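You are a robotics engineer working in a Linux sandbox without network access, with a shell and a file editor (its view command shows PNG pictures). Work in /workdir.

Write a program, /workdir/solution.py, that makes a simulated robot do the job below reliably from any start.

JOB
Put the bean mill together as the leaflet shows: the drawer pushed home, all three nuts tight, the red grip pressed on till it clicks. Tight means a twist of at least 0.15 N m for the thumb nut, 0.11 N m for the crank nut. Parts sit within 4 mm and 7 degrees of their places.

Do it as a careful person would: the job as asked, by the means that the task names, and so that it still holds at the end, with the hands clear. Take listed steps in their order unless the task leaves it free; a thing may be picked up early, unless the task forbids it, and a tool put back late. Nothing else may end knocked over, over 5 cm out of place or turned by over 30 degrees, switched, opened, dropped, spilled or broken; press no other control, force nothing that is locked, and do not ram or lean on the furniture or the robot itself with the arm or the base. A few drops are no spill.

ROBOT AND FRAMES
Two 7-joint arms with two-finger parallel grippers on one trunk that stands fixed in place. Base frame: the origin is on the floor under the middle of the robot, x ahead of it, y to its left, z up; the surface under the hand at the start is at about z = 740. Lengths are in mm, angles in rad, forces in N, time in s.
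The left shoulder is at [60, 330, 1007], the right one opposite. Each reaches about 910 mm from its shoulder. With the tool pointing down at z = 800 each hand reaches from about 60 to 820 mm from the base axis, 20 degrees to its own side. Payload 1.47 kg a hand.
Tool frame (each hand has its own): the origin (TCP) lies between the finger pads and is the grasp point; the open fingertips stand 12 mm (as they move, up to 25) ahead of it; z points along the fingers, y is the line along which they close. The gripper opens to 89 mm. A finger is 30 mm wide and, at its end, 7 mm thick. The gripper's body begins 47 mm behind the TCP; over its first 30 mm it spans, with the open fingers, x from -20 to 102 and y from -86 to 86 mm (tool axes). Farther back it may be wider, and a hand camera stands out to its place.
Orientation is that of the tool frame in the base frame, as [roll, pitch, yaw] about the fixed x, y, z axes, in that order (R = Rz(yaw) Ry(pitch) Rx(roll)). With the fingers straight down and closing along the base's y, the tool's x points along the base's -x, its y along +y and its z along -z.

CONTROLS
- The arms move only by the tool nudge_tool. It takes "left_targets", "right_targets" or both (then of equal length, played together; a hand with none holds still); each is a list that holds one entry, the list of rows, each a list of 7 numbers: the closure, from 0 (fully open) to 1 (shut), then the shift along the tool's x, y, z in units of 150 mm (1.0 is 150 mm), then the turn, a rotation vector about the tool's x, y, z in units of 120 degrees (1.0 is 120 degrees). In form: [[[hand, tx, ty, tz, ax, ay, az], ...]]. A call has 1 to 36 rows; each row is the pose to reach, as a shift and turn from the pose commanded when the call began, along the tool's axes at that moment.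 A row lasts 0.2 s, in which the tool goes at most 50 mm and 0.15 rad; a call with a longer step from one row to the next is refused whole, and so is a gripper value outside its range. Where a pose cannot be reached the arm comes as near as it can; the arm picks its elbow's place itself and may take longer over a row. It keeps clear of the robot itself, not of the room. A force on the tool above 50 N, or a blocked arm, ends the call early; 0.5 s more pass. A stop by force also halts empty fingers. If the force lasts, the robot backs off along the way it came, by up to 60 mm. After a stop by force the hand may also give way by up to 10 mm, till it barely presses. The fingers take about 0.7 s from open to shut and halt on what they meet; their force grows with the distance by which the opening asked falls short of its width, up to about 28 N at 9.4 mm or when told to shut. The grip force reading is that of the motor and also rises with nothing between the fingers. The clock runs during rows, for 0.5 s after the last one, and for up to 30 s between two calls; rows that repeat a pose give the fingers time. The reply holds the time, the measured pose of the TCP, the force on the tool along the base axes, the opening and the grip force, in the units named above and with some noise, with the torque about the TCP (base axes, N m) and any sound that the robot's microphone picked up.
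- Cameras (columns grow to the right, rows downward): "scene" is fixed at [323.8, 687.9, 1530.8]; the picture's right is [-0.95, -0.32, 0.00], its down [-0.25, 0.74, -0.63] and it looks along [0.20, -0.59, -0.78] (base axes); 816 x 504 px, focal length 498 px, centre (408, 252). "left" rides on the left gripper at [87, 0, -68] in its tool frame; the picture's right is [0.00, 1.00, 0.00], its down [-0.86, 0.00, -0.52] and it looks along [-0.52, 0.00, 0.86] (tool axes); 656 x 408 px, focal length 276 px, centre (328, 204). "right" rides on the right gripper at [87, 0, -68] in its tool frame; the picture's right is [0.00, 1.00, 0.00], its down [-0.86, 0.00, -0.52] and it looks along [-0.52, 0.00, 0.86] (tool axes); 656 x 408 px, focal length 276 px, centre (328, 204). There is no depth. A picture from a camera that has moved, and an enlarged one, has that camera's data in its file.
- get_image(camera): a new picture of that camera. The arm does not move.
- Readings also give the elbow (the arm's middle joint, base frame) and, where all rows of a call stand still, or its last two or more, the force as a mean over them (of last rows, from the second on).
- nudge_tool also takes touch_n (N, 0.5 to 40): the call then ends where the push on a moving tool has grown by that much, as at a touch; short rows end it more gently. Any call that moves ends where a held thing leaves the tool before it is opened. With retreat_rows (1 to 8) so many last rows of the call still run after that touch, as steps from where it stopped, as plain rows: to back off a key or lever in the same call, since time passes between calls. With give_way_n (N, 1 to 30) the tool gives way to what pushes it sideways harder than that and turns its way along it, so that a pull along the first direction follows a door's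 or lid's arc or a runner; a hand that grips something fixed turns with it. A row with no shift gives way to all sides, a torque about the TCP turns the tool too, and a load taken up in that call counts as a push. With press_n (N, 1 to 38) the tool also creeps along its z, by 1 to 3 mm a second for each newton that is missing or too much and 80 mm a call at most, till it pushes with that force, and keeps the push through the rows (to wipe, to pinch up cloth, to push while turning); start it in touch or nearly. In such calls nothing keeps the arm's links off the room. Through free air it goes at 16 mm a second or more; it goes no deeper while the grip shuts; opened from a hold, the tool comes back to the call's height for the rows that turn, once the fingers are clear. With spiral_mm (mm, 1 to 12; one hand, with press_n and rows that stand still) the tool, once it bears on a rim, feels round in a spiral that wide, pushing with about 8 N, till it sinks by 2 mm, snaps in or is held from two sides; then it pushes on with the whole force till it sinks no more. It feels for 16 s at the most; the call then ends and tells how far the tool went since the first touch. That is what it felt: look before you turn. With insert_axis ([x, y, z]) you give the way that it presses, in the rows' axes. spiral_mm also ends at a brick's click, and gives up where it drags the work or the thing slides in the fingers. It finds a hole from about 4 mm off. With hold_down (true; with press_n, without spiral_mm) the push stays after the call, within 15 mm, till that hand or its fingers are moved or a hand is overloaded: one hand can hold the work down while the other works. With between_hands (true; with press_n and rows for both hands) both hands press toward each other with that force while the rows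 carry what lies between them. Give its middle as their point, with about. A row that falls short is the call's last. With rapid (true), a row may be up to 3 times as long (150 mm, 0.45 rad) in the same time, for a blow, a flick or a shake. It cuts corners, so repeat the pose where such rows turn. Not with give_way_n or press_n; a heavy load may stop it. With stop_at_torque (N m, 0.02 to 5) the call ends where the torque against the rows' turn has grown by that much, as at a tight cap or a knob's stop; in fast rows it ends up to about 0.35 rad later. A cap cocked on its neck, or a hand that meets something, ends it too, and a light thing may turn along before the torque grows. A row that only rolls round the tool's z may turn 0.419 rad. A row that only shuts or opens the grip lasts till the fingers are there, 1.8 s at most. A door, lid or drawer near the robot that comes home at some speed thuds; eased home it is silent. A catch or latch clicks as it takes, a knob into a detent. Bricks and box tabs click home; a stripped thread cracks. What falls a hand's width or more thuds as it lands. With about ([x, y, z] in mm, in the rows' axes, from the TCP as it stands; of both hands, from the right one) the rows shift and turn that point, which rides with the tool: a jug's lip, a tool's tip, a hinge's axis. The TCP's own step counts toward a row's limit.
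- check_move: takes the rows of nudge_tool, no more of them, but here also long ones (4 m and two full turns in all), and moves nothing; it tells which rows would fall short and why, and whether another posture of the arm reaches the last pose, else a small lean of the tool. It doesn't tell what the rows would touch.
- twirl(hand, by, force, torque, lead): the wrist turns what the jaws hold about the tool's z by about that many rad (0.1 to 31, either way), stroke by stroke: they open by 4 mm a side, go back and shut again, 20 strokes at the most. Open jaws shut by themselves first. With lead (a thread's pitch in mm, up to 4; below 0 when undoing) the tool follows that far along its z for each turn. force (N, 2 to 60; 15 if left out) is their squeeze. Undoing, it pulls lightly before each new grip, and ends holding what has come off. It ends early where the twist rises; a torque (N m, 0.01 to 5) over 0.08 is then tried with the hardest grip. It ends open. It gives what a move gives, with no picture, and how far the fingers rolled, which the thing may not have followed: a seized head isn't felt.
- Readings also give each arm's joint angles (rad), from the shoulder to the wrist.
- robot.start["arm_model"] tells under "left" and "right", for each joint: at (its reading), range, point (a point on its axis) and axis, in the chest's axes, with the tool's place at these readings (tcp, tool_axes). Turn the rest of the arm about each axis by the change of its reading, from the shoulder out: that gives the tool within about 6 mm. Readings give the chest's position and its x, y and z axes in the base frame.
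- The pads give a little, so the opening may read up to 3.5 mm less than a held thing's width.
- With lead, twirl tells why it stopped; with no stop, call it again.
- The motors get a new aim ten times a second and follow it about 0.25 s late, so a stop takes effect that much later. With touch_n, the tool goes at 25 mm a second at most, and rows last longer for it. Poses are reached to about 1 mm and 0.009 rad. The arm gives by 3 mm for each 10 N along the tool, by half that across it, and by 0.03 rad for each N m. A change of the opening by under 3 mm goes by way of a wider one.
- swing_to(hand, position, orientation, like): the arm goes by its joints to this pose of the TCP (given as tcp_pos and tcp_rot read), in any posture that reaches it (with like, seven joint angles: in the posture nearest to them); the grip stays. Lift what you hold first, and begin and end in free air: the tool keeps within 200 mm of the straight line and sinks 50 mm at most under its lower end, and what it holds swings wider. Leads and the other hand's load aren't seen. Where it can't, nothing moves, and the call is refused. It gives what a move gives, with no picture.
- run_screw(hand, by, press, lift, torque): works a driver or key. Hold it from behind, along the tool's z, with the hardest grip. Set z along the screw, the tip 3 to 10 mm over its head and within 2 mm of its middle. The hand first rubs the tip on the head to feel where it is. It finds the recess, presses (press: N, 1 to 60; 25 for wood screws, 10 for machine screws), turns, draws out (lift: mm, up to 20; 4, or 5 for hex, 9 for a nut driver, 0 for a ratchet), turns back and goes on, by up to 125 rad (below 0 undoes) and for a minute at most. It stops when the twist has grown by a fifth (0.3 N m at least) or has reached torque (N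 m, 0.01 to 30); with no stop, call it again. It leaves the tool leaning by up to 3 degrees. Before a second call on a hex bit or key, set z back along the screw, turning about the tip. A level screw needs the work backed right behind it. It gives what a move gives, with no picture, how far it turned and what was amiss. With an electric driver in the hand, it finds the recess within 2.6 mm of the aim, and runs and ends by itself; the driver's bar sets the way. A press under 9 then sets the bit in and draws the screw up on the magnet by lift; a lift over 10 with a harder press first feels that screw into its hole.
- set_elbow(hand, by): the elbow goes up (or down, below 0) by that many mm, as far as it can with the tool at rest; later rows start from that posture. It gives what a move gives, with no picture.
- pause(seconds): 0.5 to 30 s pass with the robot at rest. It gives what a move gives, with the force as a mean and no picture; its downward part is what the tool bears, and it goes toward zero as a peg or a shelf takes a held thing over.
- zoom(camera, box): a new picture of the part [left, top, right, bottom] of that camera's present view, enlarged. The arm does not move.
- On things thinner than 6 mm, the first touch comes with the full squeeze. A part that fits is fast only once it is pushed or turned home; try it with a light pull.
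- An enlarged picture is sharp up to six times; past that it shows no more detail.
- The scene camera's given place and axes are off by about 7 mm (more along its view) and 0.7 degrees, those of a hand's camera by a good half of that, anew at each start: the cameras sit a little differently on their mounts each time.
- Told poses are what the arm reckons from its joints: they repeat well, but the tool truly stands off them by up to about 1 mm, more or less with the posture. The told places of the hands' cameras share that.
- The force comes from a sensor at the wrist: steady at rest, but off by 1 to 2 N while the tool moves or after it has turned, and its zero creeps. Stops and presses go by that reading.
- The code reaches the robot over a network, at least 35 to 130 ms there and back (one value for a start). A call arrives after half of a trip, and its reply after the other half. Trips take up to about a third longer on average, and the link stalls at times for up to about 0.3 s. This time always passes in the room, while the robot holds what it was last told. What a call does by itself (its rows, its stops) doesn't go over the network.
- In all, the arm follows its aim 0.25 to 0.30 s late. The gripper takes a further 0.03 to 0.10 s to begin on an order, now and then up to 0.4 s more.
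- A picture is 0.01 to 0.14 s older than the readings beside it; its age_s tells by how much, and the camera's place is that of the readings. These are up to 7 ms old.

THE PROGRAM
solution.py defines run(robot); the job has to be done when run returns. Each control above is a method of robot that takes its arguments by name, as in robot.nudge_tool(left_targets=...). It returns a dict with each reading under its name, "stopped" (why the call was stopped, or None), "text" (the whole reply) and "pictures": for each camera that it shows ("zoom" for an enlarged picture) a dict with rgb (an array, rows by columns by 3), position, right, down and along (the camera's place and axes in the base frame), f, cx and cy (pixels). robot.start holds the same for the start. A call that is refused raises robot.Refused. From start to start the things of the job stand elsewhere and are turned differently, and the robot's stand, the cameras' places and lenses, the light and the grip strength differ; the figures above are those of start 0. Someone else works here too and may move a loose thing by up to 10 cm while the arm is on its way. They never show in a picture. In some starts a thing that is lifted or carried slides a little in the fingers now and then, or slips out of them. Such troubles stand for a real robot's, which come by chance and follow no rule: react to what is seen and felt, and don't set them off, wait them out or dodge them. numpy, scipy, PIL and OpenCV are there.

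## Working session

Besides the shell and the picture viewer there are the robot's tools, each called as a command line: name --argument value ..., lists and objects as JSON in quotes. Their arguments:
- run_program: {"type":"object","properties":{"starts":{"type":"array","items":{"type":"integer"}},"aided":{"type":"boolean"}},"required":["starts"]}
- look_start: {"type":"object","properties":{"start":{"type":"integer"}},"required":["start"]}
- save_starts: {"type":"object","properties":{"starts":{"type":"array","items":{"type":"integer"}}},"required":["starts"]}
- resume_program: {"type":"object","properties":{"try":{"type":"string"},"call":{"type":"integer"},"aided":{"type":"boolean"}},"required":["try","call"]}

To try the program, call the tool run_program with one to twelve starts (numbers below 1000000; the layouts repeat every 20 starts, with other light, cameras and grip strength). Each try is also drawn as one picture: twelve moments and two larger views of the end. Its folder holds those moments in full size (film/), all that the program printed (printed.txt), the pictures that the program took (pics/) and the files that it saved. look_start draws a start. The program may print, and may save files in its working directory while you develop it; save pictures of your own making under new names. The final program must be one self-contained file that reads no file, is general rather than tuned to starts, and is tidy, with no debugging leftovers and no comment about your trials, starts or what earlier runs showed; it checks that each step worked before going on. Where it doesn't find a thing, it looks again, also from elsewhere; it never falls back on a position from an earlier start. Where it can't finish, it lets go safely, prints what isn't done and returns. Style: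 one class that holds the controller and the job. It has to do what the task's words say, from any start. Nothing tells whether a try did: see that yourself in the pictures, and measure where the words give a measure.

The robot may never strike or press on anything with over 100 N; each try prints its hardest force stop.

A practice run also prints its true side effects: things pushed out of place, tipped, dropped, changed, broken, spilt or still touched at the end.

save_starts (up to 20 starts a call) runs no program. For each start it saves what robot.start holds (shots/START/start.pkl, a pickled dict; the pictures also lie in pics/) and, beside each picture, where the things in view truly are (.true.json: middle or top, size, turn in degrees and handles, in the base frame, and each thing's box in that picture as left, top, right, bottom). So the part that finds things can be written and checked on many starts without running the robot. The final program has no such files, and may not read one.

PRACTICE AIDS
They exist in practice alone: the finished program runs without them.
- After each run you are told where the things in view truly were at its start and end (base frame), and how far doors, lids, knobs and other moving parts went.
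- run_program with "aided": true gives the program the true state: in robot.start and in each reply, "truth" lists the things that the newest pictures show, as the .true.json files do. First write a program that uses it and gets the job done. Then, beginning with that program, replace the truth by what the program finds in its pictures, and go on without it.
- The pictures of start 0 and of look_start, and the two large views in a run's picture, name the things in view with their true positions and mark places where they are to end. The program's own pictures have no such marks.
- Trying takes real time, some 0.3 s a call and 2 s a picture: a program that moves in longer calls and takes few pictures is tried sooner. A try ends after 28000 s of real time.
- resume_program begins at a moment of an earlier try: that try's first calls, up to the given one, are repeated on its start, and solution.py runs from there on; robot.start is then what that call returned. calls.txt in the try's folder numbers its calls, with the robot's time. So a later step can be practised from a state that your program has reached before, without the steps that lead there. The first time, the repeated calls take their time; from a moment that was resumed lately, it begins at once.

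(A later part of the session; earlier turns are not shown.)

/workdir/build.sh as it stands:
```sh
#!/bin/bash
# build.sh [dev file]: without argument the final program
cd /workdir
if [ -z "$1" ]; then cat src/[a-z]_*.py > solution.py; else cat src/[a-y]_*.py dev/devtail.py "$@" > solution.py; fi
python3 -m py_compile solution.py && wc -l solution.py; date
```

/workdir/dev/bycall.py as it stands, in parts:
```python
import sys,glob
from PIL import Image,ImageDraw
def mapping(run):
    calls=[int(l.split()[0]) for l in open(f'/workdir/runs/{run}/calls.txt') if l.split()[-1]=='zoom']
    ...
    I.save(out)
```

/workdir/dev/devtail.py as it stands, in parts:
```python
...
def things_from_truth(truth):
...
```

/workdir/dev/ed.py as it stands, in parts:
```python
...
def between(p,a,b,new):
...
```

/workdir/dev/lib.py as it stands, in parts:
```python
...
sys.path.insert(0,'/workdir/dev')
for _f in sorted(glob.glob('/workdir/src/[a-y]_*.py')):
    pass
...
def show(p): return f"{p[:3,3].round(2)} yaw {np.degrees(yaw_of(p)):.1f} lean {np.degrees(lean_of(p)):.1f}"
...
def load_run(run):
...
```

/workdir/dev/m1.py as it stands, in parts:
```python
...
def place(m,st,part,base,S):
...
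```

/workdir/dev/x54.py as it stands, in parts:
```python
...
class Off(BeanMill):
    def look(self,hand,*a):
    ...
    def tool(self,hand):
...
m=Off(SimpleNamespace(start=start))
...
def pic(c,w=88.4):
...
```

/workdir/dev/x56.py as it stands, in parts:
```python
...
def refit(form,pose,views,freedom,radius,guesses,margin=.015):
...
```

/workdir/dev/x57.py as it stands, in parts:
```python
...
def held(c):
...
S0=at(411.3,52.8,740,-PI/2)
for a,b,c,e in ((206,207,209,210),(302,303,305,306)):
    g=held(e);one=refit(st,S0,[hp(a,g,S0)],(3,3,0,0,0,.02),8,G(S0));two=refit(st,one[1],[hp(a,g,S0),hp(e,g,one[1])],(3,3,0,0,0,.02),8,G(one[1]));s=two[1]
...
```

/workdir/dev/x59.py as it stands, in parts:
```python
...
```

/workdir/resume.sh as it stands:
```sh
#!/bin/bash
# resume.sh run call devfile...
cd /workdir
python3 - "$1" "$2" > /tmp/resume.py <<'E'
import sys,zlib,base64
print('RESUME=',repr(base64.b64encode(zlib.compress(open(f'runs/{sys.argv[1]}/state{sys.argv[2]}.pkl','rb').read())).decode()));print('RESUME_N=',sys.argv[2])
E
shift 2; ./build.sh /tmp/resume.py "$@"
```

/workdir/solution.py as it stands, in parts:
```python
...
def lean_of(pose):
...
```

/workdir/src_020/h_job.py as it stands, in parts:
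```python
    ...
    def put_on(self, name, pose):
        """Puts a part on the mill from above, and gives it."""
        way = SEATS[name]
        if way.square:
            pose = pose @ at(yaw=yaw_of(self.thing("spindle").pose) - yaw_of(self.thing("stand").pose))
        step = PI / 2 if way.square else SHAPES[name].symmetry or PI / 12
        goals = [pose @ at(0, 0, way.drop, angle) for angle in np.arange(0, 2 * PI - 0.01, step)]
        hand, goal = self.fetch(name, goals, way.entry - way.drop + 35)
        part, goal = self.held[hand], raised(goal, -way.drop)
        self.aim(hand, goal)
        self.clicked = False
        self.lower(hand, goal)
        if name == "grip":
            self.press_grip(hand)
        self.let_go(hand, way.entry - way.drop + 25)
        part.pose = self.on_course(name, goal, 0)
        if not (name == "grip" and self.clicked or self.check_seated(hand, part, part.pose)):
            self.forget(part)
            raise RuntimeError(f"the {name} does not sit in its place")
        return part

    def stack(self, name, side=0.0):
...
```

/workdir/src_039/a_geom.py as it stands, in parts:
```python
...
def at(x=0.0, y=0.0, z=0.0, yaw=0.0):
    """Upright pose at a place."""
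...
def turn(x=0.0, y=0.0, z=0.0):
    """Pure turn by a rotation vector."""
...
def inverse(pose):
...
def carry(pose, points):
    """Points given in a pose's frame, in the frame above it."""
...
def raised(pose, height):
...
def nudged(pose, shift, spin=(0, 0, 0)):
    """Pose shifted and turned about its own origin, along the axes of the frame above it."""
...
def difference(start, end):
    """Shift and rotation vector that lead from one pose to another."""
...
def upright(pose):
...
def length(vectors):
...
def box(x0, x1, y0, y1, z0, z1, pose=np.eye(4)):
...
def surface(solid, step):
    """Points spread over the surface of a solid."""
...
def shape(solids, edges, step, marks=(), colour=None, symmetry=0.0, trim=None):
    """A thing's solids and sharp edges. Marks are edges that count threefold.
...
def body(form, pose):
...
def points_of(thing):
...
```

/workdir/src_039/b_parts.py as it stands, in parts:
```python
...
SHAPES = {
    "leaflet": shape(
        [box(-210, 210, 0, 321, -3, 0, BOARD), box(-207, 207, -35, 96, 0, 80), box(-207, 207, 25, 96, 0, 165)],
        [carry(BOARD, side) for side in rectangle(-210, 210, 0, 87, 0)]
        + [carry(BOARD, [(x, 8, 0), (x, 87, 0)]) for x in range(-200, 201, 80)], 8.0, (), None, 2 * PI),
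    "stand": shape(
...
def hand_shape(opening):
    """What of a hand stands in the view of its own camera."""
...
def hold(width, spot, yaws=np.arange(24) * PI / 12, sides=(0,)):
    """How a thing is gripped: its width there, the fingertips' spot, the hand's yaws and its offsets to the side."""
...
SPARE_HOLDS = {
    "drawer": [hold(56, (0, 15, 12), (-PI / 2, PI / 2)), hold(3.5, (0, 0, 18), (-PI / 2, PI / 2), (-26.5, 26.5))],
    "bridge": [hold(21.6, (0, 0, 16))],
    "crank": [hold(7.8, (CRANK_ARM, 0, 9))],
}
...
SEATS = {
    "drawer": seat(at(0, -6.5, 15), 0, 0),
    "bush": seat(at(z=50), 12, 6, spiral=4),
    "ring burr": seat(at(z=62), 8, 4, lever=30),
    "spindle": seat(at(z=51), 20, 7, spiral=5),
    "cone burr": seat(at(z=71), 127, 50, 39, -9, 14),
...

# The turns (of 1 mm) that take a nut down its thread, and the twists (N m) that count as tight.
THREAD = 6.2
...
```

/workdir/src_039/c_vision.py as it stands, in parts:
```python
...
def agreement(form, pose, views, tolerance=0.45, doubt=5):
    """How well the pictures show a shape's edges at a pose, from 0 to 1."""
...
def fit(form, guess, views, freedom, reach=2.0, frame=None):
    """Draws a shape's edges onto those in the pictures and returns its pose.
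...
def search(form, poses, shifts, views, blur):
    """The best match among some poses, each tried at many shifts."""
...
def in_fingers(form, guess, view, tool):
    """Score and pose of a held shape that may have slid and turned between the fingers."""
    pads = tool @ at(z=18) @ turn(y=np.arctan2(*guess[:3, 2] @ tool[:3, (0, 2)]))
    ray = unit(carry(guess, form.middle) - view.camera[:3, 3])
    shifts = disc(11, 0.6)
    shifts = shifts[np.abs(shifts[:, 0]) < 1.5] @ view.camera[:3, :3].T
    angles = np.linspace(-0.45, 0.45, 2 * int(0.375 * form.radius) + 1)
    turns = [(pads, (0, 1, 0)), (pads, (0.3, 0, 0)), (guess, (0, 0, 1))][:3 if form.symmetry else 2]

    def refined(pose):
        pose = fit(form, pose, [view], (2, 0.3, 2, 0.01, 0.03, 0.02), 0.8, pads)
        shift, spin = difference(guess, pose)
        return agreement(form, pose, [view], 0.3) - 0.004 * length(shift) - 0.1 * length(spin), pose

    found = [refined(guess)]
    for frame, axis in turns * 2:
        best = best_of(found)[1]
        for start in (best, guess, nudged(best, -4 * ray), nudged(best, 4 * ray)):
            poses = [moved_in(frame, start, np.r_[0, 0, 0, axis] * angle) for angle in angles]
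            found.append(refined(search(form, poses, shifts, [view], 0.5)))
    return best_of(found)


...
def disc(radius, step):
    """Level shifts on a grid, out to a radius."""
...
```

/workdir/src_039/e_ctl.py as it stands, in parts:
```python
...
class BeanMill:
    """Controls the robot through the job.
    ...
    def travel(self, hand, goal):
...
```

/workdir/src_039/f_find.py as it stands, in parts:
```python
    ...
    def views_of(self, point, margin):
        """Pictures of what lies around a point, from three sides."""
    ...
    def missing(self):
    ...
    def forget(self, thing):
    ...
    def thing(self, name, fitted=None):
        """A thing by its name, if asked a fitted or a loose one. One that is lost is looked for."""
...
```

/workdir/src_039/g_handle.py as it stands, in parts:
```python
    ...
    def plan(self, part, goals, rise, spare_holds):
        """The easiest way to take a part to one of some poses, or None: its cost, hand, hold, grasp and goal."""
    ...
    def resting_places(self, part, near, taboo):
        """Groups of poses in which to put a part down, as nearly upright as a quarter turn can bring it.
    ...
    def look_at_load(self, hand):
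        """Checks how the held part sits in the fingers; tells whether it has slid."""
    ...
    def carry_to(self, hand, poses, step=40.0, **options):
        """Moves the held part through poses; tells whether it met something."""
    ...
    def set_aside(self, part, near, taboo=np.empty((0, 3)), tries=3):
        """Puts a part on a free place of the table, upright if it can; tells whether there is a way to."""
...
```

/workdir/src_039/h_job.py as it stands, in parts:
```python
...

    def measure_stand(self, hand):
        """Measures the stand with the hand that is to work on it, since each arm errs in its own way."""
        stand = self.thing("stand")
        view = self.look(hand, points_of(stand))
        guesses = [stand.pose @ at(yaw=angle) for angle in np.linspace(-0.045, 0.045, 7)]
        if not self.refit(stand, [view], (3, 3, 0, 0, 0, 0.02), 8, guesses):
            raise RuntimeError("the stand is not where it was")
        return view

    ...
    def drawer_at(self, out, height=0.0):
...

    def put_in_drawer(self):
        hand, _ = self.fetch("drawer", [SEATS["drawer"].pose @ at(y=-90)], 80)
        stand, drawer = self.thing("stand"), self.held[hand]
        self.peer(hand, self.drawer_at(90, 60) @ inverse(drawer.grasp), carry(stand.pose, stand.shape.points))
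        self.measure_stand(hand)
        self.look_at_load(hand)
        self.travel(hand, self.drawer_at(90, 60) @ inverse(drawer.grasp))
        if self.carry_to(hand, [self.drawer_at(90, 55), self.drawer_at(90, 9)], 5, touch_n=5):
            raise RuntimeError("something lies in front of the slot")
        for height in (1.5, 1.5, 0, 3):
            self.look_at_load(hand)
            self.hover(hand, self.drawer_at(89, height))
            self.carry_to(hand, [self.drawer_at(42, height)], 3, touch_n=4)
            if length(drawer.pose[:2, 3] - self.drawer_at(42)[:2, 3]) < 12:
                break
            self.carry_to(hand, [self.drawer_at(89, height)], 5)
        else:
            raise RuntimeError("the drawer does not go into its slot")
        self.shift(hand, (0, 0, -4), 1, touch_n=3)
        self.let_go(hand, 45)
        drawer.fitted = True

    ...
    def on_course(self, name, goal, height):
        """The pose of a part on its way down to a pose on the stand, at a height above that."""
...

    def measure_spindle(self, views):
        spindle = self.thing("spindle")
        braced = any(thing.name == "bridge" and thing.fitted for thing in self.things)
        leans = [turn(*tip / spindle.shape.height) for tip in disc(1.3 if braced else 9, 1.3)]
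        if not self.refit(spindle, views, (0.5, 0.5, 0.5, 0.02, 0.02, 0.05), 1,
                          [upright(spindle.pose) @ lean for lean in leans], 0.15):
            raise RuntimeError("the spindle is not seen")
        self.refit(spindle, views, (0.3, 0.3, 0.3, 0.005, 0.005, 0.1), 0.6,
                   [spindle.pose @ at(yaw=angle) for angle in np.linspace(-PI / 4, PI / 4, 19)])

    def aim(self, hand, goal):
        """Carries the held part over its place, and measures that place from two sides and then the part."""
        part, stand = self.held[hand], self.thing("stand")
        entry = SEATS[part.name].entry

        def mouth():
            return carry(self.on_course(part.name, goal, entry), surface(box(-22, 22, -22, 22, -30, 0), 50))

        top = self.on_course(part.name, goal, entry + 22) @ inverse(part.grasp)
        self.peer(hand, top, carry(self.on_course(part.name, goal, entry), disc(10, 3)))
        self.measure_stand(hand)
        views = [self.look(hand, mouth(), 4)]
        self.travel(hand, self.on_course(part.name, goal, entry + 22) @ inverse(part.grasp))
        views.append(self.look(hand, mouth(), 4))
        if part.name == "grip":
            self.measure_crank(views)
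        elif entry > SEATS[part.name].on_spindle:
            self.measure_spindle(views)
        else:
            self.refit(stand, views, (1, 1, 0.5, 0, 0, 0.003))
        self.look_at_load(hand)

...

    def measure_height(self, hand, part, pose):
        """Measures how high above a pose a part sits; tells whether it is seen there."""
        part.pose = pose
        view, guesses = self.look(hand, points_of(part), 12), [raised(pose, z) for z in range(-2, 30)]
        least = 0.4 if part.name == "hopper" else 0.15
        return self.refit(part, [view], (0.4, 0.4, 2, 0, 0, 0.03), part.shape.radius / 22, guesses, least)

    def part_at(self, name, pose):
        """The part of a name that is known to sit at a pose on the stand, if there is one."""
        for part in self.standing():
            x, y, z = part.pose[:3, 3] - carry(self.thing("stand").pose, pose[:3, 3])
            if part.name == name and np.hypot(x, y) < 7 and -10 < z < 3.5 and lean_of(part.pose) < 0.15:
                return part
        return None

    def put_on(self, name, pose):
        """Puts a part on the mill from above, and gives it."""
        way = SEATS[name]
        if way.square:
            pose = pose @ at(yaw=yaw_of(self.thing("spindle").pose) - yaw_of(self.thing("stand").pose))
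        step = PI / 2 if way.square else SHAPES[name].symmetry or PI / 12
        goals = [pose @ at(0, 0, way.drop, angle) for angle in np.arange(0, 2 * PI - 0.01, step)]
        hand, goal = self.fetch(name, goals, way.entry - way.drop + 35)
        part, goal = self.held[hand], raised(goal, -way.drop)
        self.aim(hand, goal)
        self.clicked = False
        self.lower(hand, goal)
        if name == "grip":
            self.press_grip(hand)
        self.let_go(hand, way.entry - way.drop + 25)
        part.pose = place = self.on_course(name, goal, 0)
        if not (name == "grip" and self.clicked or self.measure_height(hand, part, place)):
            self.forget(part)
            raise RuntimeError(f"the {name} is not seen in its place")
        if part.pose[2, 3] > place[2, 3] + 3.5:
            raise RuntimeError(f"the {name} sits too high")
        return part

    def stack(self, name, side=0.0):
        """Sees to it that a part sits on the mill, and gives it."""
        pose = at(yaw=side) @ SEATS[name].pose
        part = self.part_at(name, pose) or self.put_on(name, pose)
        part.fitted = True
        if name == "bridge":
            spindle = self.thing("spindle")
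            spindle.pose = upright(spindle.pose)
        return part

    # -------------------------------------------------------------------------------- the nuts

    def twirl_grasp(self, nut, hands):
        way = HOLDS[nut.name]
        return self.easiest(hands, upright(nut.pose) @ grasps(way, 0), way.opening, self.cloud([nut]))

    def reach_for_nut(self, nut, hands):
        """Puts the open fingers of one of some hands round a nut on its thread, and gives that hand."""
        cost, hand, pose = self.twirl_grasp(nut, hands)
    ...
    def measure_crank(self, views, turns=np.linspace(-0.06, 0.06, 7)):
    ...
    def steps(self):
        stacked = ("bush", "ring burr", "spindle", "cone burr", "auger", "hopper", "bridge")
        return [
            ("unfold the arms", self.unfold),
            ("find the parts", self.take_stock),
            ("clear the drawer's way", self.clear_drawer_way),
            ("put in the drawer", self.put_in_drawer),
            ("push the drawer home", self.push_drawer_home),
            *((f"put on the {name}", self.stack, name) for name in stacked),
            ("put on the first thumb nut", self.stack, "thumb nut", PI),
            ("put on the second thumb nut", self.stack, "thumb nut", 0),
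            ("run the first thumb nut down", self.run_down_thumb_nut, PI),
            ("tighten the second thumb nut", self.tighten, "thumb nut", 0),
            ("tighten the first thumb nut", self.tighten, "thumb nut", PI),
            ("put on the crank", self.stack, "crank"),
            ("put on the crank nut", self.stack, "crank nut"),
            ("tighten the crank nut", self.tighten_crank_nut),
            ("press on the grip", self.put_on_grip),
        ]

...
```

```bash
cd /workdir/dev; cat ed.py | head -20; cat > e60.py <<'E'
def sub(f,a,b):
    p='/workdir/src/'+f+'.py';s=open(p).read();assert s.count(a)==1,(f,a,s.count(a));open(p,'w').write(s.replace(a,b))
sub('h_job','''    def measure_stand(self, hand):
''','''    def measure_stand(self, hand, *earlier_views):
''')
sub('h_job','self.refit(stand, [view], (3, 3, 0, 0, 0, 0.02), 8, guesses)','self.refit(stand, [view, *earlier_views], (3, 3, 0, 0, 0, 0.02), 8, guesses)')
sub('h_job','''    def put_in_drawer(self):
''','''    def feed_drawer(self, hand, height):
        """Moves the held drawer into its slot for as long as it gains ground; tells whether it is in."""
        drawer, goal = self.held[hand], self.drawer_at(42, height)
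        while length((drawer.pose - goal)[:2, 3]) > 12:
            before = drawer.pose
            self.carry_to(hand, [goal], 3, touch_n=4)
            if length((drawer.pose - before)[:2, 3]) < 9:
                break
        return length((drawer.pose - goal)[:2, 3]) <= 12

    def put_in_drawer(self):
''')
sub('h_job','''            self.carry_to(hand, [self.drawer_at(42, height)], 3, touch_n=4)
            if length(drawer.pose[:2, 3] - self.drawer_at(42)[:2, 3]) < 12:
''','''            if self.feed_drawer(hand, height):
''')
sub('h_job','''    def measure_spindle(self, views):
        spindle = self.thing("spindle")
        braced = any(thing.name == "bridge" and thing.fitted for thing in self.things)
        leans = [turn(*tip / spindle.shape.height) for tip in disc(1.3 if braced else 9, 1.3)]
''','''    def measure_spindle(self, views, sway):
        spindle = self.thing("spindle")
        leans = [turn(*tip / spindle.shape.height) for tip in disc(sway, max(1.3, sway / 15))]
''')
sub('h_job','''        """Carries the held part over its place, and measures that place from two sides and then the part."""
''','''        """Carries the held part over its place, and measures that place from two sides and then the part.

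        The bridge needs more looks: it hides much of the stand, and may slide low enough to brush the spindle.
        """
''')
sub('h_job','''        self.measure_stand(hand)
        views = [self.look(hand, mouth(), 4)]
        self.travel(hand, self.on_course(part.name, goal, entry + 22) @ inverse(part.grasp))
        views.append(self.look(hand, mouth(), 4))
        if part.name == "grip":
            self.measure_crank(views)
        elif entry > SEATS[part.name].on_spindle:
            self.measure_spindle(views)
''','''        if part.name == "bridge":
            self.look_at_load(hand)
        side_view = self.measure_stand(hand)
        views = [self.look(hand, mouth(), 4)]
        self.travel(hand, self.on_course(part.name, goal, entry + 22) @ inverse(part.grasp))
        views.append(self.look(hand, mouth(), 4))
        if part.name == "bridge":
            self.measure_stand(hand, side_view)
        if part.name == "grip":
            self.measure_crank(views)
        elif part.name in SWAY:
            self.measure_spindle(views, SWAY[part.name])
''')
sub('b_parts','''# The turns (of 1 mm)''','''# How far the spindle's tip may be off the middle when a part is threaded over it.
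SWAY = {"cone burr": 9, "auger": 9, "hopper": 9, "bridge": 27, "crank": 1.3, "crank nut": 1.3}

# The turns (of 1 mm)''')
s=open('/workdir/src/h_job.py').read()
a=s.index('    def measure_height');b=s.index('    def part_at')
sub('h_job',s[a:b],'''    def measure_height(self, hand, part, goal):
        """How high a part is seen to sit above its pose on the stand."""
        part.pose = place = self.on_course(part.name, goal, 0)
        view, guesses = self.look(hand, points_of(part), 12), [raised(place, z) for z in range(-2, 30)]
        least = 0.4 if part.name == "hopper" else 0.15
        if not self.refit(part, [view], (0.4, 0.4, 2, 0, 0, 0.03), part.shape.radius / 22, guesses, least):
            self.forget(part)
            raise RuntimeError(f"the {part.name} is not seen in its place")
        return part.pose[2, 3] - place[2, 3]

''')
sub('h_job','''        part.pose = place = self.on_course(name, goal, 0)
        if not (name == "grip" and self.clicked or self.measure_height(hand, part, place)):
            self.forget(part)
            raise RuntimeError(f"the {name} is not seen in its place")
        if part.pose[2, 3] > place[2, 3] + 3.5:
            raise RuntimeError(f"the {name} sits too high")
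''','''        part.pose = self.on_course(name, goal, 0)
        if not (name == "grip" and self.clicked) and self.measure_height(hand, part, goal) > 3.5:
            self.measure_stand(hand)
            if self.measure_height(hand, part, goal) > 3.5:
                raise RuntimeError(f"the {name} sits too high")
''')
sub('h_job','''        part.fitted = True
        if name == "bridge":
            spindle = self.thing("spindle")
            spindle.pose = upright(spindle.pose)
        return part
''','''        part.fitted = True
        return part

    def put_on_bridge(self):
        """Stacks the bridge, and takes it off again unless the spindle is seen to come through it."""
        bridge, stand, spindle = self.stack("bridge"), self.thing("stand"), self.thing("spindle")
        spindle.pose = upright(spindle.pose)
        views = self.views_of(bridge.pose[:3, 3], 85)
        self.refit(stand, views, (3, 3, 0, 0, 0, 0.02), 8)
        if not self.refit(spindle, views, (0.5, 0.5, 0.5, 0, 0, 0), 3, least=0.19):
            bridge.fitted = False
            self.set_aside(bridge, bridge.home[:2])
            raise RuntimeError("the spindle does not come through the bridge")
''')
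sub('h_job','''"auger", "hopper", "bridge")
''','''"auger", "hopper")
''')
sub('h_job','''            ("put on the first thumb nut"''','''            ("put on the bridge", self.put_on_bridge),
            ("put on the first thumb nut"''')
sub('c_vision','''    found = [refined(guess)]
''','''    reach = carry(guess, form.cloud)[:, 2].max() - pads[2, 3] + 7
    sunk = [raised(guess, -depth) for depth in range(int(max(reach, 1)))]
    found = [refined(guess), refined(search(form, sunk, disc(1.2, 0.6), [view], 0.5))]
''')
E
python3 e60.py; cd ..; ./build.sh; ls runs/042_start154/*.pkl
cat > dev/x61.py <<'E'
exec(open('lib.py').read())
# does the new sunk candidate ever beat the logged result?
for run in sorted(glob.glob('/workdir/runs/'+sys.argv[1]+'_*')):
    E,view0,fits,_=load_run(run);n=0
    for f in fits:
        if f['ok'] not in('same','SLID'): continue
        e=E[f['pics'][0]];v=view0(e);v.covers[0]=body(hand_shape(e['width']),e['tool']);form=SHAPES[f['name']];guess=f['before'];tool=e['tool'];n+=1
        pads = tool @ at(z=18) @ turn(y=np.arctan2(*guess[:3, 2] @ tool[:3, (0, 2)]))
        def refined(pose):
            pose = fit(form, pose, [v], (2, 0.3, 2, 0.01, 0.03, 0.02), 0.8, pads)
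            shift, spin = difference(guess, pose)
            return agreement(form, pose, [v], 0.3) - 0.004 * length(shift) - 0.1 * length(spin), pose
        reach = carry(guess, form.cloud)[:, 2].max() - pads[2, 3] + 7
        new=refined(search(form,[raised(guess,-d) for d in range(int(max(reach,1)))],disc(1.2,.6),[v],.5));old=refined(f['pose'])
        if new[0]>old[0] and length(difference(old[1],new[1])[0])>2: print(run[-12:],f['name'],f['ok'],f'{old[0]:.2f} {new[0]:.2f}',difference(guess,old[1])[0].round(1),difference(guess,new[1])[0].round(1))
    print(n,end=' ',flush=True)
E
cd dev; export OMP_NUM_THREADS=1; ( (python3 x61.py 036; python3 x61.py 030) > /tmp/o1.txt 2>&1 & python3 x59.py a > /tmp/o2.txt 2>&1; wait); cat /tmp/o1.txt; tail -n +4 /tmp/o2.txt | cut -c1-90
```

```text
def sub(p,a,b):
    p='/workdir/'+p;s=open(p).read();assert s.count(a)==1,(p,a,s.count(a));open(p,'w').write(s.replace(a,b))
def between(p,a,b,new):
    p='/workdir/'+p;s=open(p).read();i=s.index(a);j=s.index(b,i) if b else len(s);open(p,'w').write(s[:i]+new+s[j:])
2069 solution.py
runs/042_start154/log.pkl
runs/042_start154/state214.pkl
runs/042_start154/state215.pkl
runs/042_start154/state44.pkl
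runs/042_start154/state61.pkl
15 16 32 14 33 036_start126 spindle same 0.37 0.38 [0.6 1.3 0.8] [-0.6 -0.1 -1.7]
15 14 18 15 15 25 14 19 23 16 030_start103 spindle same 0.36 0.37 [0.8 1.  0.7] [-0.5 -0.3 -1.6]
16 15 17 16 6 17 030_start109 bridge SLID 0.24 0.37 [-0.6 -9.6 -2.5] [ -0.1   1.  -17. ]
19 14 15 nominal [ 0.    0.   28.13]
206 best [0.4 0.1 3.2] lean 1.3 0.63 in_fingers [0.4 0.9 1.9] 7.8 0.62 [0.58 0.62 0.63 0.6
210 best [0.5 0.1 3.6] lean 0.3 0.45 in_fingers [0.5 0.1 3.7] 0.3 0.44 [0.31 0.43 0.45 0.4
218 best [0.5 0.1 3.4] lean 0.2 0.45 in_fingers [0.3 0.1 3.5] 0.2 0.44 [0.22 0.44 0.45 0.4
250 best [0.2 0.  7. ] lean 0.3 0.37 in_fingers [0.2 0.1 7.1] 0.3 0.34 [0.16 0.18 0.31 0.3
302 best [ 0.4  0.  21.7] lean 1.9 0.65 in_fingers [ 0.4  0.3 21.7] 2.6 0.56 [0.24 0.13 0.
306 best [ 0.3  0.1 23.5] lean 0.2 0.44 in_fingers [ 0.3  0.1 23.4] 0.2 0.34 [0.14 0.13 0.
314 best [ 0.3  0.1 23.4] lean 0.1 0.44 in_fingers [ 0.4  0.1 23.3] 0.0 0.35 [0.15 0.15 0.
412 best [-0.1 -0.  23.1] lean 5.3 0.43 in_fingers [-0.1  0.1 22.9] 5.8 0.34 [0.14 0.12 0.
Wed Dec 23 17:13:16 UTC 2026
```

```bash
cd /workdir/dev; cat > x62.py <<'E'
__name__='x';exec(open('x54.py').read())
del m.T,m.queue
T={}
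for f in glob.glob('/workdir/shots/147/pics/*.true.json'):
    J=json.load(open(f));J=J if isinstance(J,list) else J.get('things',J)
    for t in J: T[(t['name'],tuple(t['centre']))]=t
m.things=things_from_truth(list(T.values()))
for t in m.things: t.home=t.pose[:3,3].copy()
print([(t.name,t.home.round().tolist()) for t in m.things],m.missing())
points = np.vstack([points_of(thing) for thing in m.things])
m.ground = ConvexHull(points[points[:, 2] < m.table + 3, :2]).equations
far, left = points[:, :2].max(0)
walls = (box(far + 20, far + 20, -700, 700, 0, 400), box(200, far, left + 60, left + 260, 55, 55))
m.fence = np.vstack([surface(wall, 14) for wall in walls]) + (0, 0, m.table)
s=at(413.6,52.8,740,np.radians(-90.4))
for t in m.things:
    if t.name=='stand': t.pose=s
    if t.name in('drawer','bush','ring burr','spindle','cone burr','auger','hopper','bridge'): t.pose=s@SEATS[t.name].pose;t.fitted=t.name!='bridge'
    t.shape=None
m.k=11
d={k:v for k,v in m.__dict__.items() if k!='robot'};d['state']={k:v for k,v in m.state.items() if k!='pictures'}
for v in m.lenses.values(): v.channels=v.free=None;v.fields={}
pickle.dump(d,open('/workdir/runs/040_start147/state475.pkl','wb'))
E
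python3 x62.py | tail -1; cd ..; echo 'STOP=5' > dev/stop5.py; echo 'STOP=12' > dev/stop12.py; ./resume.sh 042_start154 61 dev/stop5.py
```

```text
[('stand', [413.0, 50.0, 740.0]), ('drawer', [253.0, 320.0, 740.0]), ('bush', [509.0, 147.0, 740.0]), ('spindle', [464.0, -127.0, 744.0]), ('cone burr', [345.0, 212.0, 740.0]), ('ring burr', [380.0, 334.0, 740.0]), ('auger', [281.0, 171.0, 740.0]), ('hopper', [496.0, 236.0, 740.0]), ('bridge', [252.0, 16.0, 740.0]), ('crank', [298.0, -278.0, 740.0]), ('thumb nut', [527.0, 18.0, 740.0]), ('thumb nut', [432.0, -313.0, 740.0]), ('crank nut', [300.0, -138.0, 740.0]), ('grip', [250.0, -202.0, 740.0]), ('block', [465.0, -126.0, 740.0]), ('leaflet', [668.0, 31.0, 740.0])] []
2162 solution.py
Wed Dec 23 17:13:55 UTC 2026
```

resume_program --try "042_start154" --call 61

```text
start 154: the program ran to its end; ended at 239 s after 36 calls; force stops 0; side effects: none; picture: runs/043_start154/film.png
truly, at the start (base frame, mm): mill stand middle [391.0, 23.0, 823.0], turned -94.0 degrees; meal drawer middle [268.0, 214.0, 756.0], turned 140.0 degrees; bearing bush middle [494.0, -97.0, 750.0], turned -173.0 degrees; mill spindle middle [503.0, -198.0, 817.0], turned -107.0 degrees; cone burr middle [355.0, 353.0, 754.0], turned -93.0 degrees; ring burr middle [452.0, 246.0, 753.0], turned -88.0 degrees; feed auger middle [524.0, 43.0, 756.0], turned 124.0 degrees; bean hopper middle [634.0, 330.0, 769.0], turned 146.0 degrees; bearing bridge middle [263.0, 18.0, 755.0], turned -97.0 degrees; mill crank middle [379.0, -170.0, 752.0], turned 92.0 degrees; thumb nut middle [395.0, -272.0, 747.0], turned 16.0 degrees; crank nut middle [213.0, -169.0, 748.0], turned -36.0 degrees; crank grip middle [237.0, -108.0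, 757.0], turned 78.0 degrees; spindle block middle [496.0, -221.0, 752.0], turned -107.0 degrees; mill leaflet middle [677.0, 0.0, 873.0], turned -90.0 degrees
truly, at the end (base frame, mm): mill stand middle [391.0, 23.0, 823.0], turned -94.0 degrees; meal drawer middle [385.0, 23.0, 771.0], turned -94.0 degrees; bearing bush middle [494.0, -97.0, 750.0], turned -173.0 degrees; mill spindle middle [503.0, -198.0, 817.0], turned -107.0 degrees; cone burr middle [355.0, 353.0, 754.0], turned -93.0 degrees; ring burr middle [452.0, 246.0, 753.0], turned -88.0 degrees; feed auger middle [524.0, 43.0, 756.0], turned 124.0 degrees; bean hopper middle [634.0, 330.0, 769.0], turned 146.0 degrees; bearing bridge middle [304.0, -185.0, 755.0], turned -97.0 degrees; mill crank middle [379.0, -170.0, 752.0], turned 92.0 degrees; thumb nut middle [395.0, -272.0, 747.0], turned 16.0 degrees; thumb nut middle [241.0, -323.0, 747.0], turned -55.0 degrees; crank nut middle [213.0, -169.0, 748.0], turned -36.0 degrees; crank grip middle [237.0, -108.0, 757.0], turned 78.0 degrees; parcel tin middle [368.0, 530.0, 758.0], turned -91.0 degrees; tin cover middle [488.0, 530.0, 747.0], turned -88.0 degrees
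t239 k7 The bean mill is assembled.
```

```bash
cd /workdir; d=$(ls -dt runs/*start154 | head -1); grep -E "feed_drawer|hover|!!|fit drawer|STEP" $d/log.txt | sed 's/TOUCH.*/TOUCH/' | cut -c1-170; ./resume.sh 040_start147 475 dev/stop12.py
```

```text
=== STEP 3 put_in_drawer real 118
 fit drawer in measure_part pics [1] ok 0.41 moved [1.  0.6 0. ] [ 0.  0. -0.] -> [262.2 205.3 740. ] yaw 140.1 lean 0.0
 fit drawer in put_in_drawer pics [3] same 0.27 moved [0.3 0.1 0.2] [0. 0. 0.] -> [434.2  19.2 869.8] yaw -94.3 lean 0.2
 fit drawer in put_in_drawer pics [4] SLID 0.45 moved [ 0.7 -0.7  2.6] [-0.2 -1.7  0.1] -> [307.8  28.6 766.6] yaw -94.2 lean 2.0
  #76 t193 hover r [283.5  32.  790. ] w56.0 F[-0.1  0.2  0.3]   
  #79 t197 feed_drawer r [295.3  30.1 788.3] w56.0 F[-0.4 -0.1  0.3] touch_n=4 stopped in row 7 (right hand): TOUCH
  #80 t199 feed_drawer r [305.8  29.8 788.3] w56.0 F[-0.3 -0.2  1.2] touch_n=4 stopped in row 6 (right hand): TOUCH
  #81 t201 feed_drawer r [315.4  29.2 788.4] w56.0 F[ 0.1 -0.2  0.4] touch_n=4 stopped in row 5 (right hand): TOUCH
  #82 t203 feed_drawer r [325.1  28.2 788.4] w56.0 F[ 0.3 -0.7  1.1] touch_n=4 stopped in row 5 (right hand): TOUCH
=== STEP 4 push_drawer_home real 215
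 fit drawer in push_drawer_home pics [5, 6] ok 0.41 moved [ 0.3 -0.1  0. ] [ 0.  0. -0.] -> [394.1  23.  755. ] yaw -93.8 lean 0.0
=== STEP 5 put_loads_aside real 239
=== STEP 6 withdraw real 241
!! The bean mill is assembled. 
2162 solution.py
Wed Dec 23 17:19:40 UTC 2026
```

resume_program --try "040_start147" --call 475

```text
start 147: the program ran to its end; ended at 1748 s after 97 calls; force stops 0; side effects: none; picture: runs/044_start147/film.png
truly, at the start (base frame, mm): mill stand middle [403.0, 50.0, 823.0], turned -90.0 degrees; meal drawer middle [261.0, 315.0, 756.0], turned 57.0 degrees; bearing bush middle [509.0, 147.0, 750.0], turned 140.0 degrees; mill spindle middle [464.0, -127.0, 817.0], turned -70.0 degrees; cone burr middle [345.0, 212.0, 754.0], turned 58.0 degrees; ring burr middle [380.0, 334.0, 753.0], turned -135.0 degrees; feed auger middle [281.0, 171.0, 756.0], turned -79.0 degrees; bean hopper middle [496.0, 236.0, 769.0], turned -105.0 degrees; bearing bridge middle [252.0, 16.0, 755.0], turned -39.0 degrees; mill crank middle [316.0, -246.0, 752.0], turned 61.0 degrees; thumb nut middle [527.0, 18.0, 747.0], turned 168.0 degrees; thumb nut middle [432.0, -313.0, 747.0], turned -178.0 degrees; crank nut middle [300.0, -138.0, 748.0], turned -73.0 degrees; crank grip middle [250.0, -202.0, 757.0], turned -71.0 degrees; spindle block middle [473.0, -149.0, 752.0], turned -70.0 degrees; mill leaflet middle [668.0, 31.0, 873.0], turned -90.0 degrees
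truly, at the end (base frame, mm): mill stand middle [404.0, 50.0, 823.0], turned -90.0 degrees; meal drawer middle [398.0, 50.0, 771.0], turned -90.0 degrees; bearing bush middle [414.0, 50.0, 802.0], turned -151.0 degrees; mill spindle middle [426.0, 48.0, 865.0], turned 11.0 degrees; cone burr middle [419.0, 49.0, 826.0], turned 12.0 degrees; ring burr middle [413.0, 50.0, 815.0], turned 91.0 degrees; feed auger middle [424.0, 48.0, 856.0], turned -79.0 degrees; bean hopper middle [413.0, 50.0, 851.0], turned -109.0 degrees; bearing bridge middle [413.0, 50.0, 895.0], turned -90.0 degrees; mill crank middle [316.0, -246.0, 752.0], turned 61.0 degrees; thumb nut middle [527.0, 18.0, 747.0], turned 168.0 degrees; thumb nut middle [432.0, -313.0, 747.0], turned -178.0 degrees; crank nut middle [300.0, -138.0, 748.0], turned -73.0 degrees; crank grip middle [250.0, -202.0, 757.0], turned -71.0 degrees; chilli dish middle [253.0, 490.0, 750.0], turned 90.0 degrees; parcel tin middle [368.0, 580.0, 758.0], turned -91.0 degrees
t1604 k11 Trouble: the fingers met something on the way to the bridge.
t1632 k11 Trouble: the fingers met something on the way to the bridge.
t1660 k11 Trouble: the fingers met something on the way to the bridge.
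t1687 k11 Trouble: the fingers met something on the way to the bridge.
t1715 k11 Trouble: the fingers met something on the way to the bridge.
t1742 k11 Trouble: the fingers met something on the way to the bridge.
t1748 k14 Not done: put on the bridge
```

```bash
cd /workdir; ./build.sh; d=$(ls -d runs/*start147 | tail -1); grep -E "lower|!!|fit |STEP|found" $d/log.txt | sed 's/TOUCH.*/TOUCH/' | cut -c1-170 | head -70
```

```text
2069 solution.py
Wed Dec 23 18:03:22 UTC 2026
=== STEP 11 put_on_bridge real 2420
 fit stand in put_on_bridge pics [1, 2, 3] ok 0.67 moved [0. 0. 0.] [ 0.  0. -0.] -> [413.6  52.8 740. ] yaw -90.4 lean 0.0
 fit spindle in put_on_bridge pics [1, 2, 3] FAILED 0.06 moved [0. 0. 0.] [0. 0. 0.] -> [413.6  52.8 791. ] yaw -90.4 lean 0.0
 fit bridge in measure_part pics [4] ok 0.50 moved [-0.5 -2.8  0. ] [ 0.   0.  -0.4] -> [413.2  50.1 880. ] yaw -90.9 lean 0.0
!! Trouble: the fingers met something on the way to the bridge. 
 fit stand in look_around pics [5, 6, 7] ok 0.70 moved [-0.   0.3  0. ] [0. 0. 0.] -> [413.6  53.1 740. ] yaw -90.4 lean 0.0
 fit bridge in look_around pics [5, 6, 7] ok 0.50 moved [-0.4  1.8  0. ] [0.  0.  0.3] -> [412.7  51.8 880. ] yaw -90.6 lean 0.0
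 fit thumb nut in look_around pics [5, 6, 7] ok 0.37 moved [-0.1  3.   0. ] [ 0.  0. -0.] -> [526.9  21.  740. ] yaw 168.0 lean 0.0
 fit stand in put_on_bridge pics [8, 9, 10] ok 0.68 moved [ 0.1 -0.2  0. ] [ 0.  0. -0.] -> [413.7  52.9 740. ] yaw -90.4 lean 0.0
 fit spindle in put_on_bridge pics [8, 9, 10] FAILED 0.06 moved [0. 0. 0.] [0. 0. 0.] -> [413.7  52.9 791. ] yaw -90.4 lean 0.0
 fit bridge in measure_part pics [11] ok 0.48 moved [ 0.5 -1.8  0. ] [ 0.   0.  -0.2] -> [413.3  49.8 880. ] yaw -90.9 lean 0.0
!! Trouble: the fingers met something on the way to the bridge. 
 fit stand in look_around pics [12, 13, 14] ok 0.69 moved [-0.2 -0.1  0. ] [0. 0. 0.] -> [413.5  52.7 740. ] yaw -90.4 lean 0.0
 fit bridge in look_around pics [12, 13, 14] ok 0.52 moved [-1.2  1.6  0. ] [0.  0.  0.4] -> [412.1  51.5 880. ] yaw -90.5 lean 0.0
 fit thumb nut in look_around pics [12, 13, 14] ok 0.38 moved [-0.1 -0.2  0. ] [ 0.  0. -0.] -> [526.8  20.8 740. ] yaw 168.0 lean 0.0
 fit stand in put_on_bridge pics [15, 16, 17] ok 0.66 moved [0.1 0.2 0. ] [0. 0. 0.] -> [413.6  52.9 740. ] yaw -90.4 lean 0.0
 fit spindle in put_on_bridge pics [15, 16, 17] FAILED 0.05 moved [0. 0. 0.] [0. 0. 0.] -> [413.6  52.9 791. ] yaw -90.4 lean 0.0
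 fit bridge in measure_part pics [18] ok 0.49 moved [ 0.4 -1.5  0. ] [ 0.   0.  -0.2] -> [412.7  50.2 880. ] yaw -90.7 lean 0.0
!! Trouble: the fingers met something on the way to the bridge. 
 fit stand in look_around pics [19, 20, 21] ok 0.70 moved [-0.1  0.   0. ] [0. 0. 0.] -> [413.6  52.9 740. ] yaw -90.4 lean 0.0
 fit bridge in look_around pics [19, 20, 21] ok 0.53 moved [-0.5  1.6  0. ] [0.  0.  0.3] -> [412.2  51.7 880. ] yaw -90.4 lean 0.0
 fit thumb nut in look_around pics [19, 20, 21] ok 0.38 moved [0.1 0.2 0. ] [ 0.  0. -0.] -> [526.9  21.  740. ] yaw 168.0 lean 0.0
 fit stand in put_on_bridge pics [22, 23, 24] ok 0.68 moved [ 0.  -0.2  0. ] [ 0.  0. -0.] -> [413.6  52.8 740. ] yaw -90.4 lean 0.0
 fit spindle in put_on_bridge pics [22, 23, 24] FAILED 0.04 moved [0. 0. 0.] [0. 0. 0.] -> [413.6  52.8 791. ] yaw -90.4 lean 0.0
 fit bridge in measure_part pics [25] ok 0.49 moved [ 0.3 -1.9  0. ] [ 0.   0.  -0.3] -> [412.6  49.7 880. ] yaw -90.7 lean 0.0
!! Trouble: the fingers met something on the way to the bridge. 
 fit stand in look_around pics [26, 27, 28] ok 0.69 moved [-0.1  0.3  0. ] [ 0.  0. -0.] -> [413.5  53.1 740. ] yaw -90.4 lean 0.0
 fit bridge in look_around pics [26, 27, 28] ok 0.49 moved [-0.5  2.1  0. ] [0.  0.  0.2] -> [412.1  51.8 880. ] yaw -90.5 lean 0.0
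 fit thumb nut in look_around pics [26, 27, 28] ok 0.36 moved [-0.   0.2  0. ] [ 0.  0. -0.] -> [526.8  21.1 740. ] yaw 167.9 lean 0.0
 fit stand in put_on_bridge pics [29, 30, 31] ok 0.66 moved [ 0.1 -0.2  0. ] [0.  0.  0.1] -> [413.6  52.8 740. ] yaw -90.4 lean 0.0
 fit spindle in put_on_bridge pics [29, 30, 31] FAILED 0.04 moved [0. 0. 0.] [0. 0. 0.] -> [413.6  52.8 791. ] yaw -90.4 lean 0.0
 fit bridge in measure_part pics [32] ok 0.49 moved [ 0.4 -2.1  0. ] [ 0.   0.  -0.3] -> [412.6  49.5 880. ] yaw -90.7 lean 0.0
!! Trouble: the fingers met something on the way to the bridge. 
 fit stand in look_around pics [33, 34, 35] ok 0.68 moved [0.1 0.2 0. ] [ 0.  0. -0.] -> [413.7  53.  740. ] yaw -90.4 lean 0.0
 fit bridge in look_around pics [33, 34, 35] ok 0.49 moved [-0.4  2.1  0. ] [0.  0.  0.3] -> [412.2  51.6 880. ] yaw -90.5 lean 0.0
 fit thumb nut in look_around pics [33, 34, 35] ok 0.38 moved [ 0.1 -0.2  0. ] [ 0.  0. -0.] -> [527.   20.9 740. ] yaw 167.9 lean 0.0
 fit stand in put_on_bridge pics [36, 37, 38] ok 0.67 moved [-0.  -0.1  0. ] [ 0.  0. -0.] -> [413.6  52.8 740. ] yaw -90.4 lean 0.0
 fit spindle in put_on_bridge pics [36, 37, 38] FAILED 0.05 moved [0. 0. 0.] [0. 0. 0.] -> [413.6  52.8 791. ] yaw -90.4 lean 0.0
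 fit bridge in measure_part pics [39] ok 0.49 moved [ 0.3 -1.7  0. ] [ 0.   0.  -0.2] -> [412.6  49.8 880. ] yaw -90.7 lean 0.0
!! Trouble: the fingers met something on the way to the bridge. 
=== STEP 12 put_loads_aside real 2541
=== STEP 13 withdraw real 2542
!! Not done: put on the bridge 
```

```bash
cd /workdir/dev; python3 - <<'E'
from ed import sub
sub('src/h_job.py','''            bridge.fitted = False
''','''            bridge.fitted = False
            self.measure_spindle(views, SWAY["bridge"])
''')
E
cd ..; ./build.sh; python3 - <<'E'
import glob,os,time
for b in ('031','036','039','040'):
    o=[]
    for r in sorted(glob.glob(f'/workdir/runs/{b}_*')):
        T=[os.path.getmtime(f) for f in glob.glob(r+'/**',recursive=True)]
        o.append(f"{r[-3:]} {time.strftime('%H:%M',time.gmtime(min(T)))}-{time.strftime('%H:%M',time.gmtime(max(T)))}")
    print(b,' | '.join(o))
E
cd dev; cat > x63.py <<'E'
exec(open('lib.py').read())
m=BeanMill.__new__(BeanMill);m.__dict__=pickle.load(open('/workdir/runs/040_start147/state475.pkl','rb'))
for t in m.things: t.shape=SHAPES[t.name]
b,sp=m.thing('bridge'),m.thing('spindle')
for lean in (0,.165):
    sp.pose=nudged(upright(sp.pose),0,(0,lean,0))
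    p=m.plan(b,next(m.resting_places(b,b.home[:2],np.empty((0,3)))),60,SPARE_HOLDS['bridge']);print(p and (p.hand,round(p.cost,1),p.hold.spot,show(p.grasp)))
E
timeout 60 python3 x63.py
```

```text
2070 solution.py
031 112 00:00-10:01 | 113 00:00-09:58 | 114 00:00-09:59 | 115 00:00-09:59 | 116 00:00-09:55 | 117 00:00-09:56 | 118 00:00-10:00 | 119 00:00-09:59 | 120 00:00-09:55 | 121 00:00-10:24 | 122 00:00-10:24 | 123 00:00-09:55
036 119 00:00-12:33 | 121 00:00-12:38 | 122 00:00-12:42 | 124 00:00-12:30 | 125 00:00-12:41 | 126 00:00-12:31 | 127 00:00-12:31 | 128 00:00-12:33 | 129 00:00-12:33 | 130 00:00-12:38 | 131 00:00-12:45 | 132 00:00-12:33
039 133 00:00-14:47 | 134 00:00-14:44 | 135 00:00-14:35 | 136 00:00-14:34 | 137 00:00-14:34 | 138 00:00-14:35 | 139 00:00-14:33 | 140 00:00-14:31 | 141 00:00-14:36 | 142 00:00-14:36 | 143 00:00-14:43 | 144 00:00-14:37
040 145 00:00-15:51 | 146 00:00-15:53 | 147 00:00-17:13 | 148 00:00-15:54 | 149 00:00-15:53 | 150 00:00-15:50 | 151 00:00-15:51 | 152 00:00-15:58 | 153 00:00-15:51 | 154 00:00-15:56
('left', np.float64(1.2), (0, 0, 3), '[ 0.  -0.  28.1] yaw -0.0 lean 180.0')
('left', np.float64(4.3), (0, 0, 16), '[ 0.   0.  41.1] yaw 90.0 lean 180.0')
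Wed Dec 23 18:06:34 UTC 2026
```

```bash
cd /workdir/dev; python3 - <<'E'
from ed import between
between('src/h_job.py','    def put_on_bridge','    # -------------------------------------------------------------------------------- the nuts','''    def spindle_is_through(self, views):
        """Whether the spindle shows above the bridge's hub. Where it doesn't clearly, its lean is measured."""
        spindle = self.thing("spindle")
        spindle.pose = upright(spindle.pose)
        if agreement(spindle.shape, search(spindle.shape, [spindle.pose], disc(3, 0.3), views, 0.5), views) < 0.17:
            self.measure_spindle(views, SWAY["bridge"])
        return lean_of(spindle.pose) < 0.05

    def put_on_bridge(self):
        """Stacks the bridge, and takes it off again if it has gone down beside the spindle."""
        bridge = self.stack("bridge")
        views = self.views_of(bridge.pose[:3, 3], 85)
        self.refit(self.thing("stand"), views, (3, 3, 0, 0, 0, 0.02), 8)
        if not self.spindle_is_through(views):
            bridge.fitted = False
            self.set_aside(bridge, bridge.home[:2])
            raise RuntimeError("the spindle does not come through the bridge")

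''')
E
cd ..; ./build.sh; awk 'length>120' solution.py; cd dev; cat > x64.py <<'E'
exec(open('x57.py').read().split('for a,b,c,e')[0])
for cs in ([263,267,269],[471,473,475]):
    k=BeanMill.__new__(BeanMill);k.__dict__=pickle.load(open('/workdir/runs/040_start147/state475.pkl','rb'))
    for t in k.things: t.shape=SHAPES[t.name]
    vs=[pic(c) for c in cs]
    for v in vs: v.covers+=k.things
    k.views_of=lambda *a:vs;k.set_aside=lambda *a:print('set aside')
    try: k.put_on_bridge();print('ok')
    except RuntimeError as e: print(e)
    p=k.thing('spindle').pose;print(show(p),agreement(SP,search(SP,[upright(p)],disc(3,.3),vs,.5),vs))
E
timeout 100 python3 x64.py | tail -n +4; cd ..; tail -5 solution.py; cp solution.py final_045.py
```

```text
2076 solution.py
ok
[413.6  52.8 791. ] yaw -90.4 lean 0.0 0.303103775769912
set aside
the spindle does not come through the bridge
[413.1  53.5 791.1] yaw -75.4 lean 10.0 0.0808385278661017
        print("Not done: " + "; ".join(step[0] for step in steps) if steps else "The bean mill is assembled.")


def run(robot):
    BeanMill(robot).assemble()
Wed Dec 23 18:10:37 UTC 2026
```

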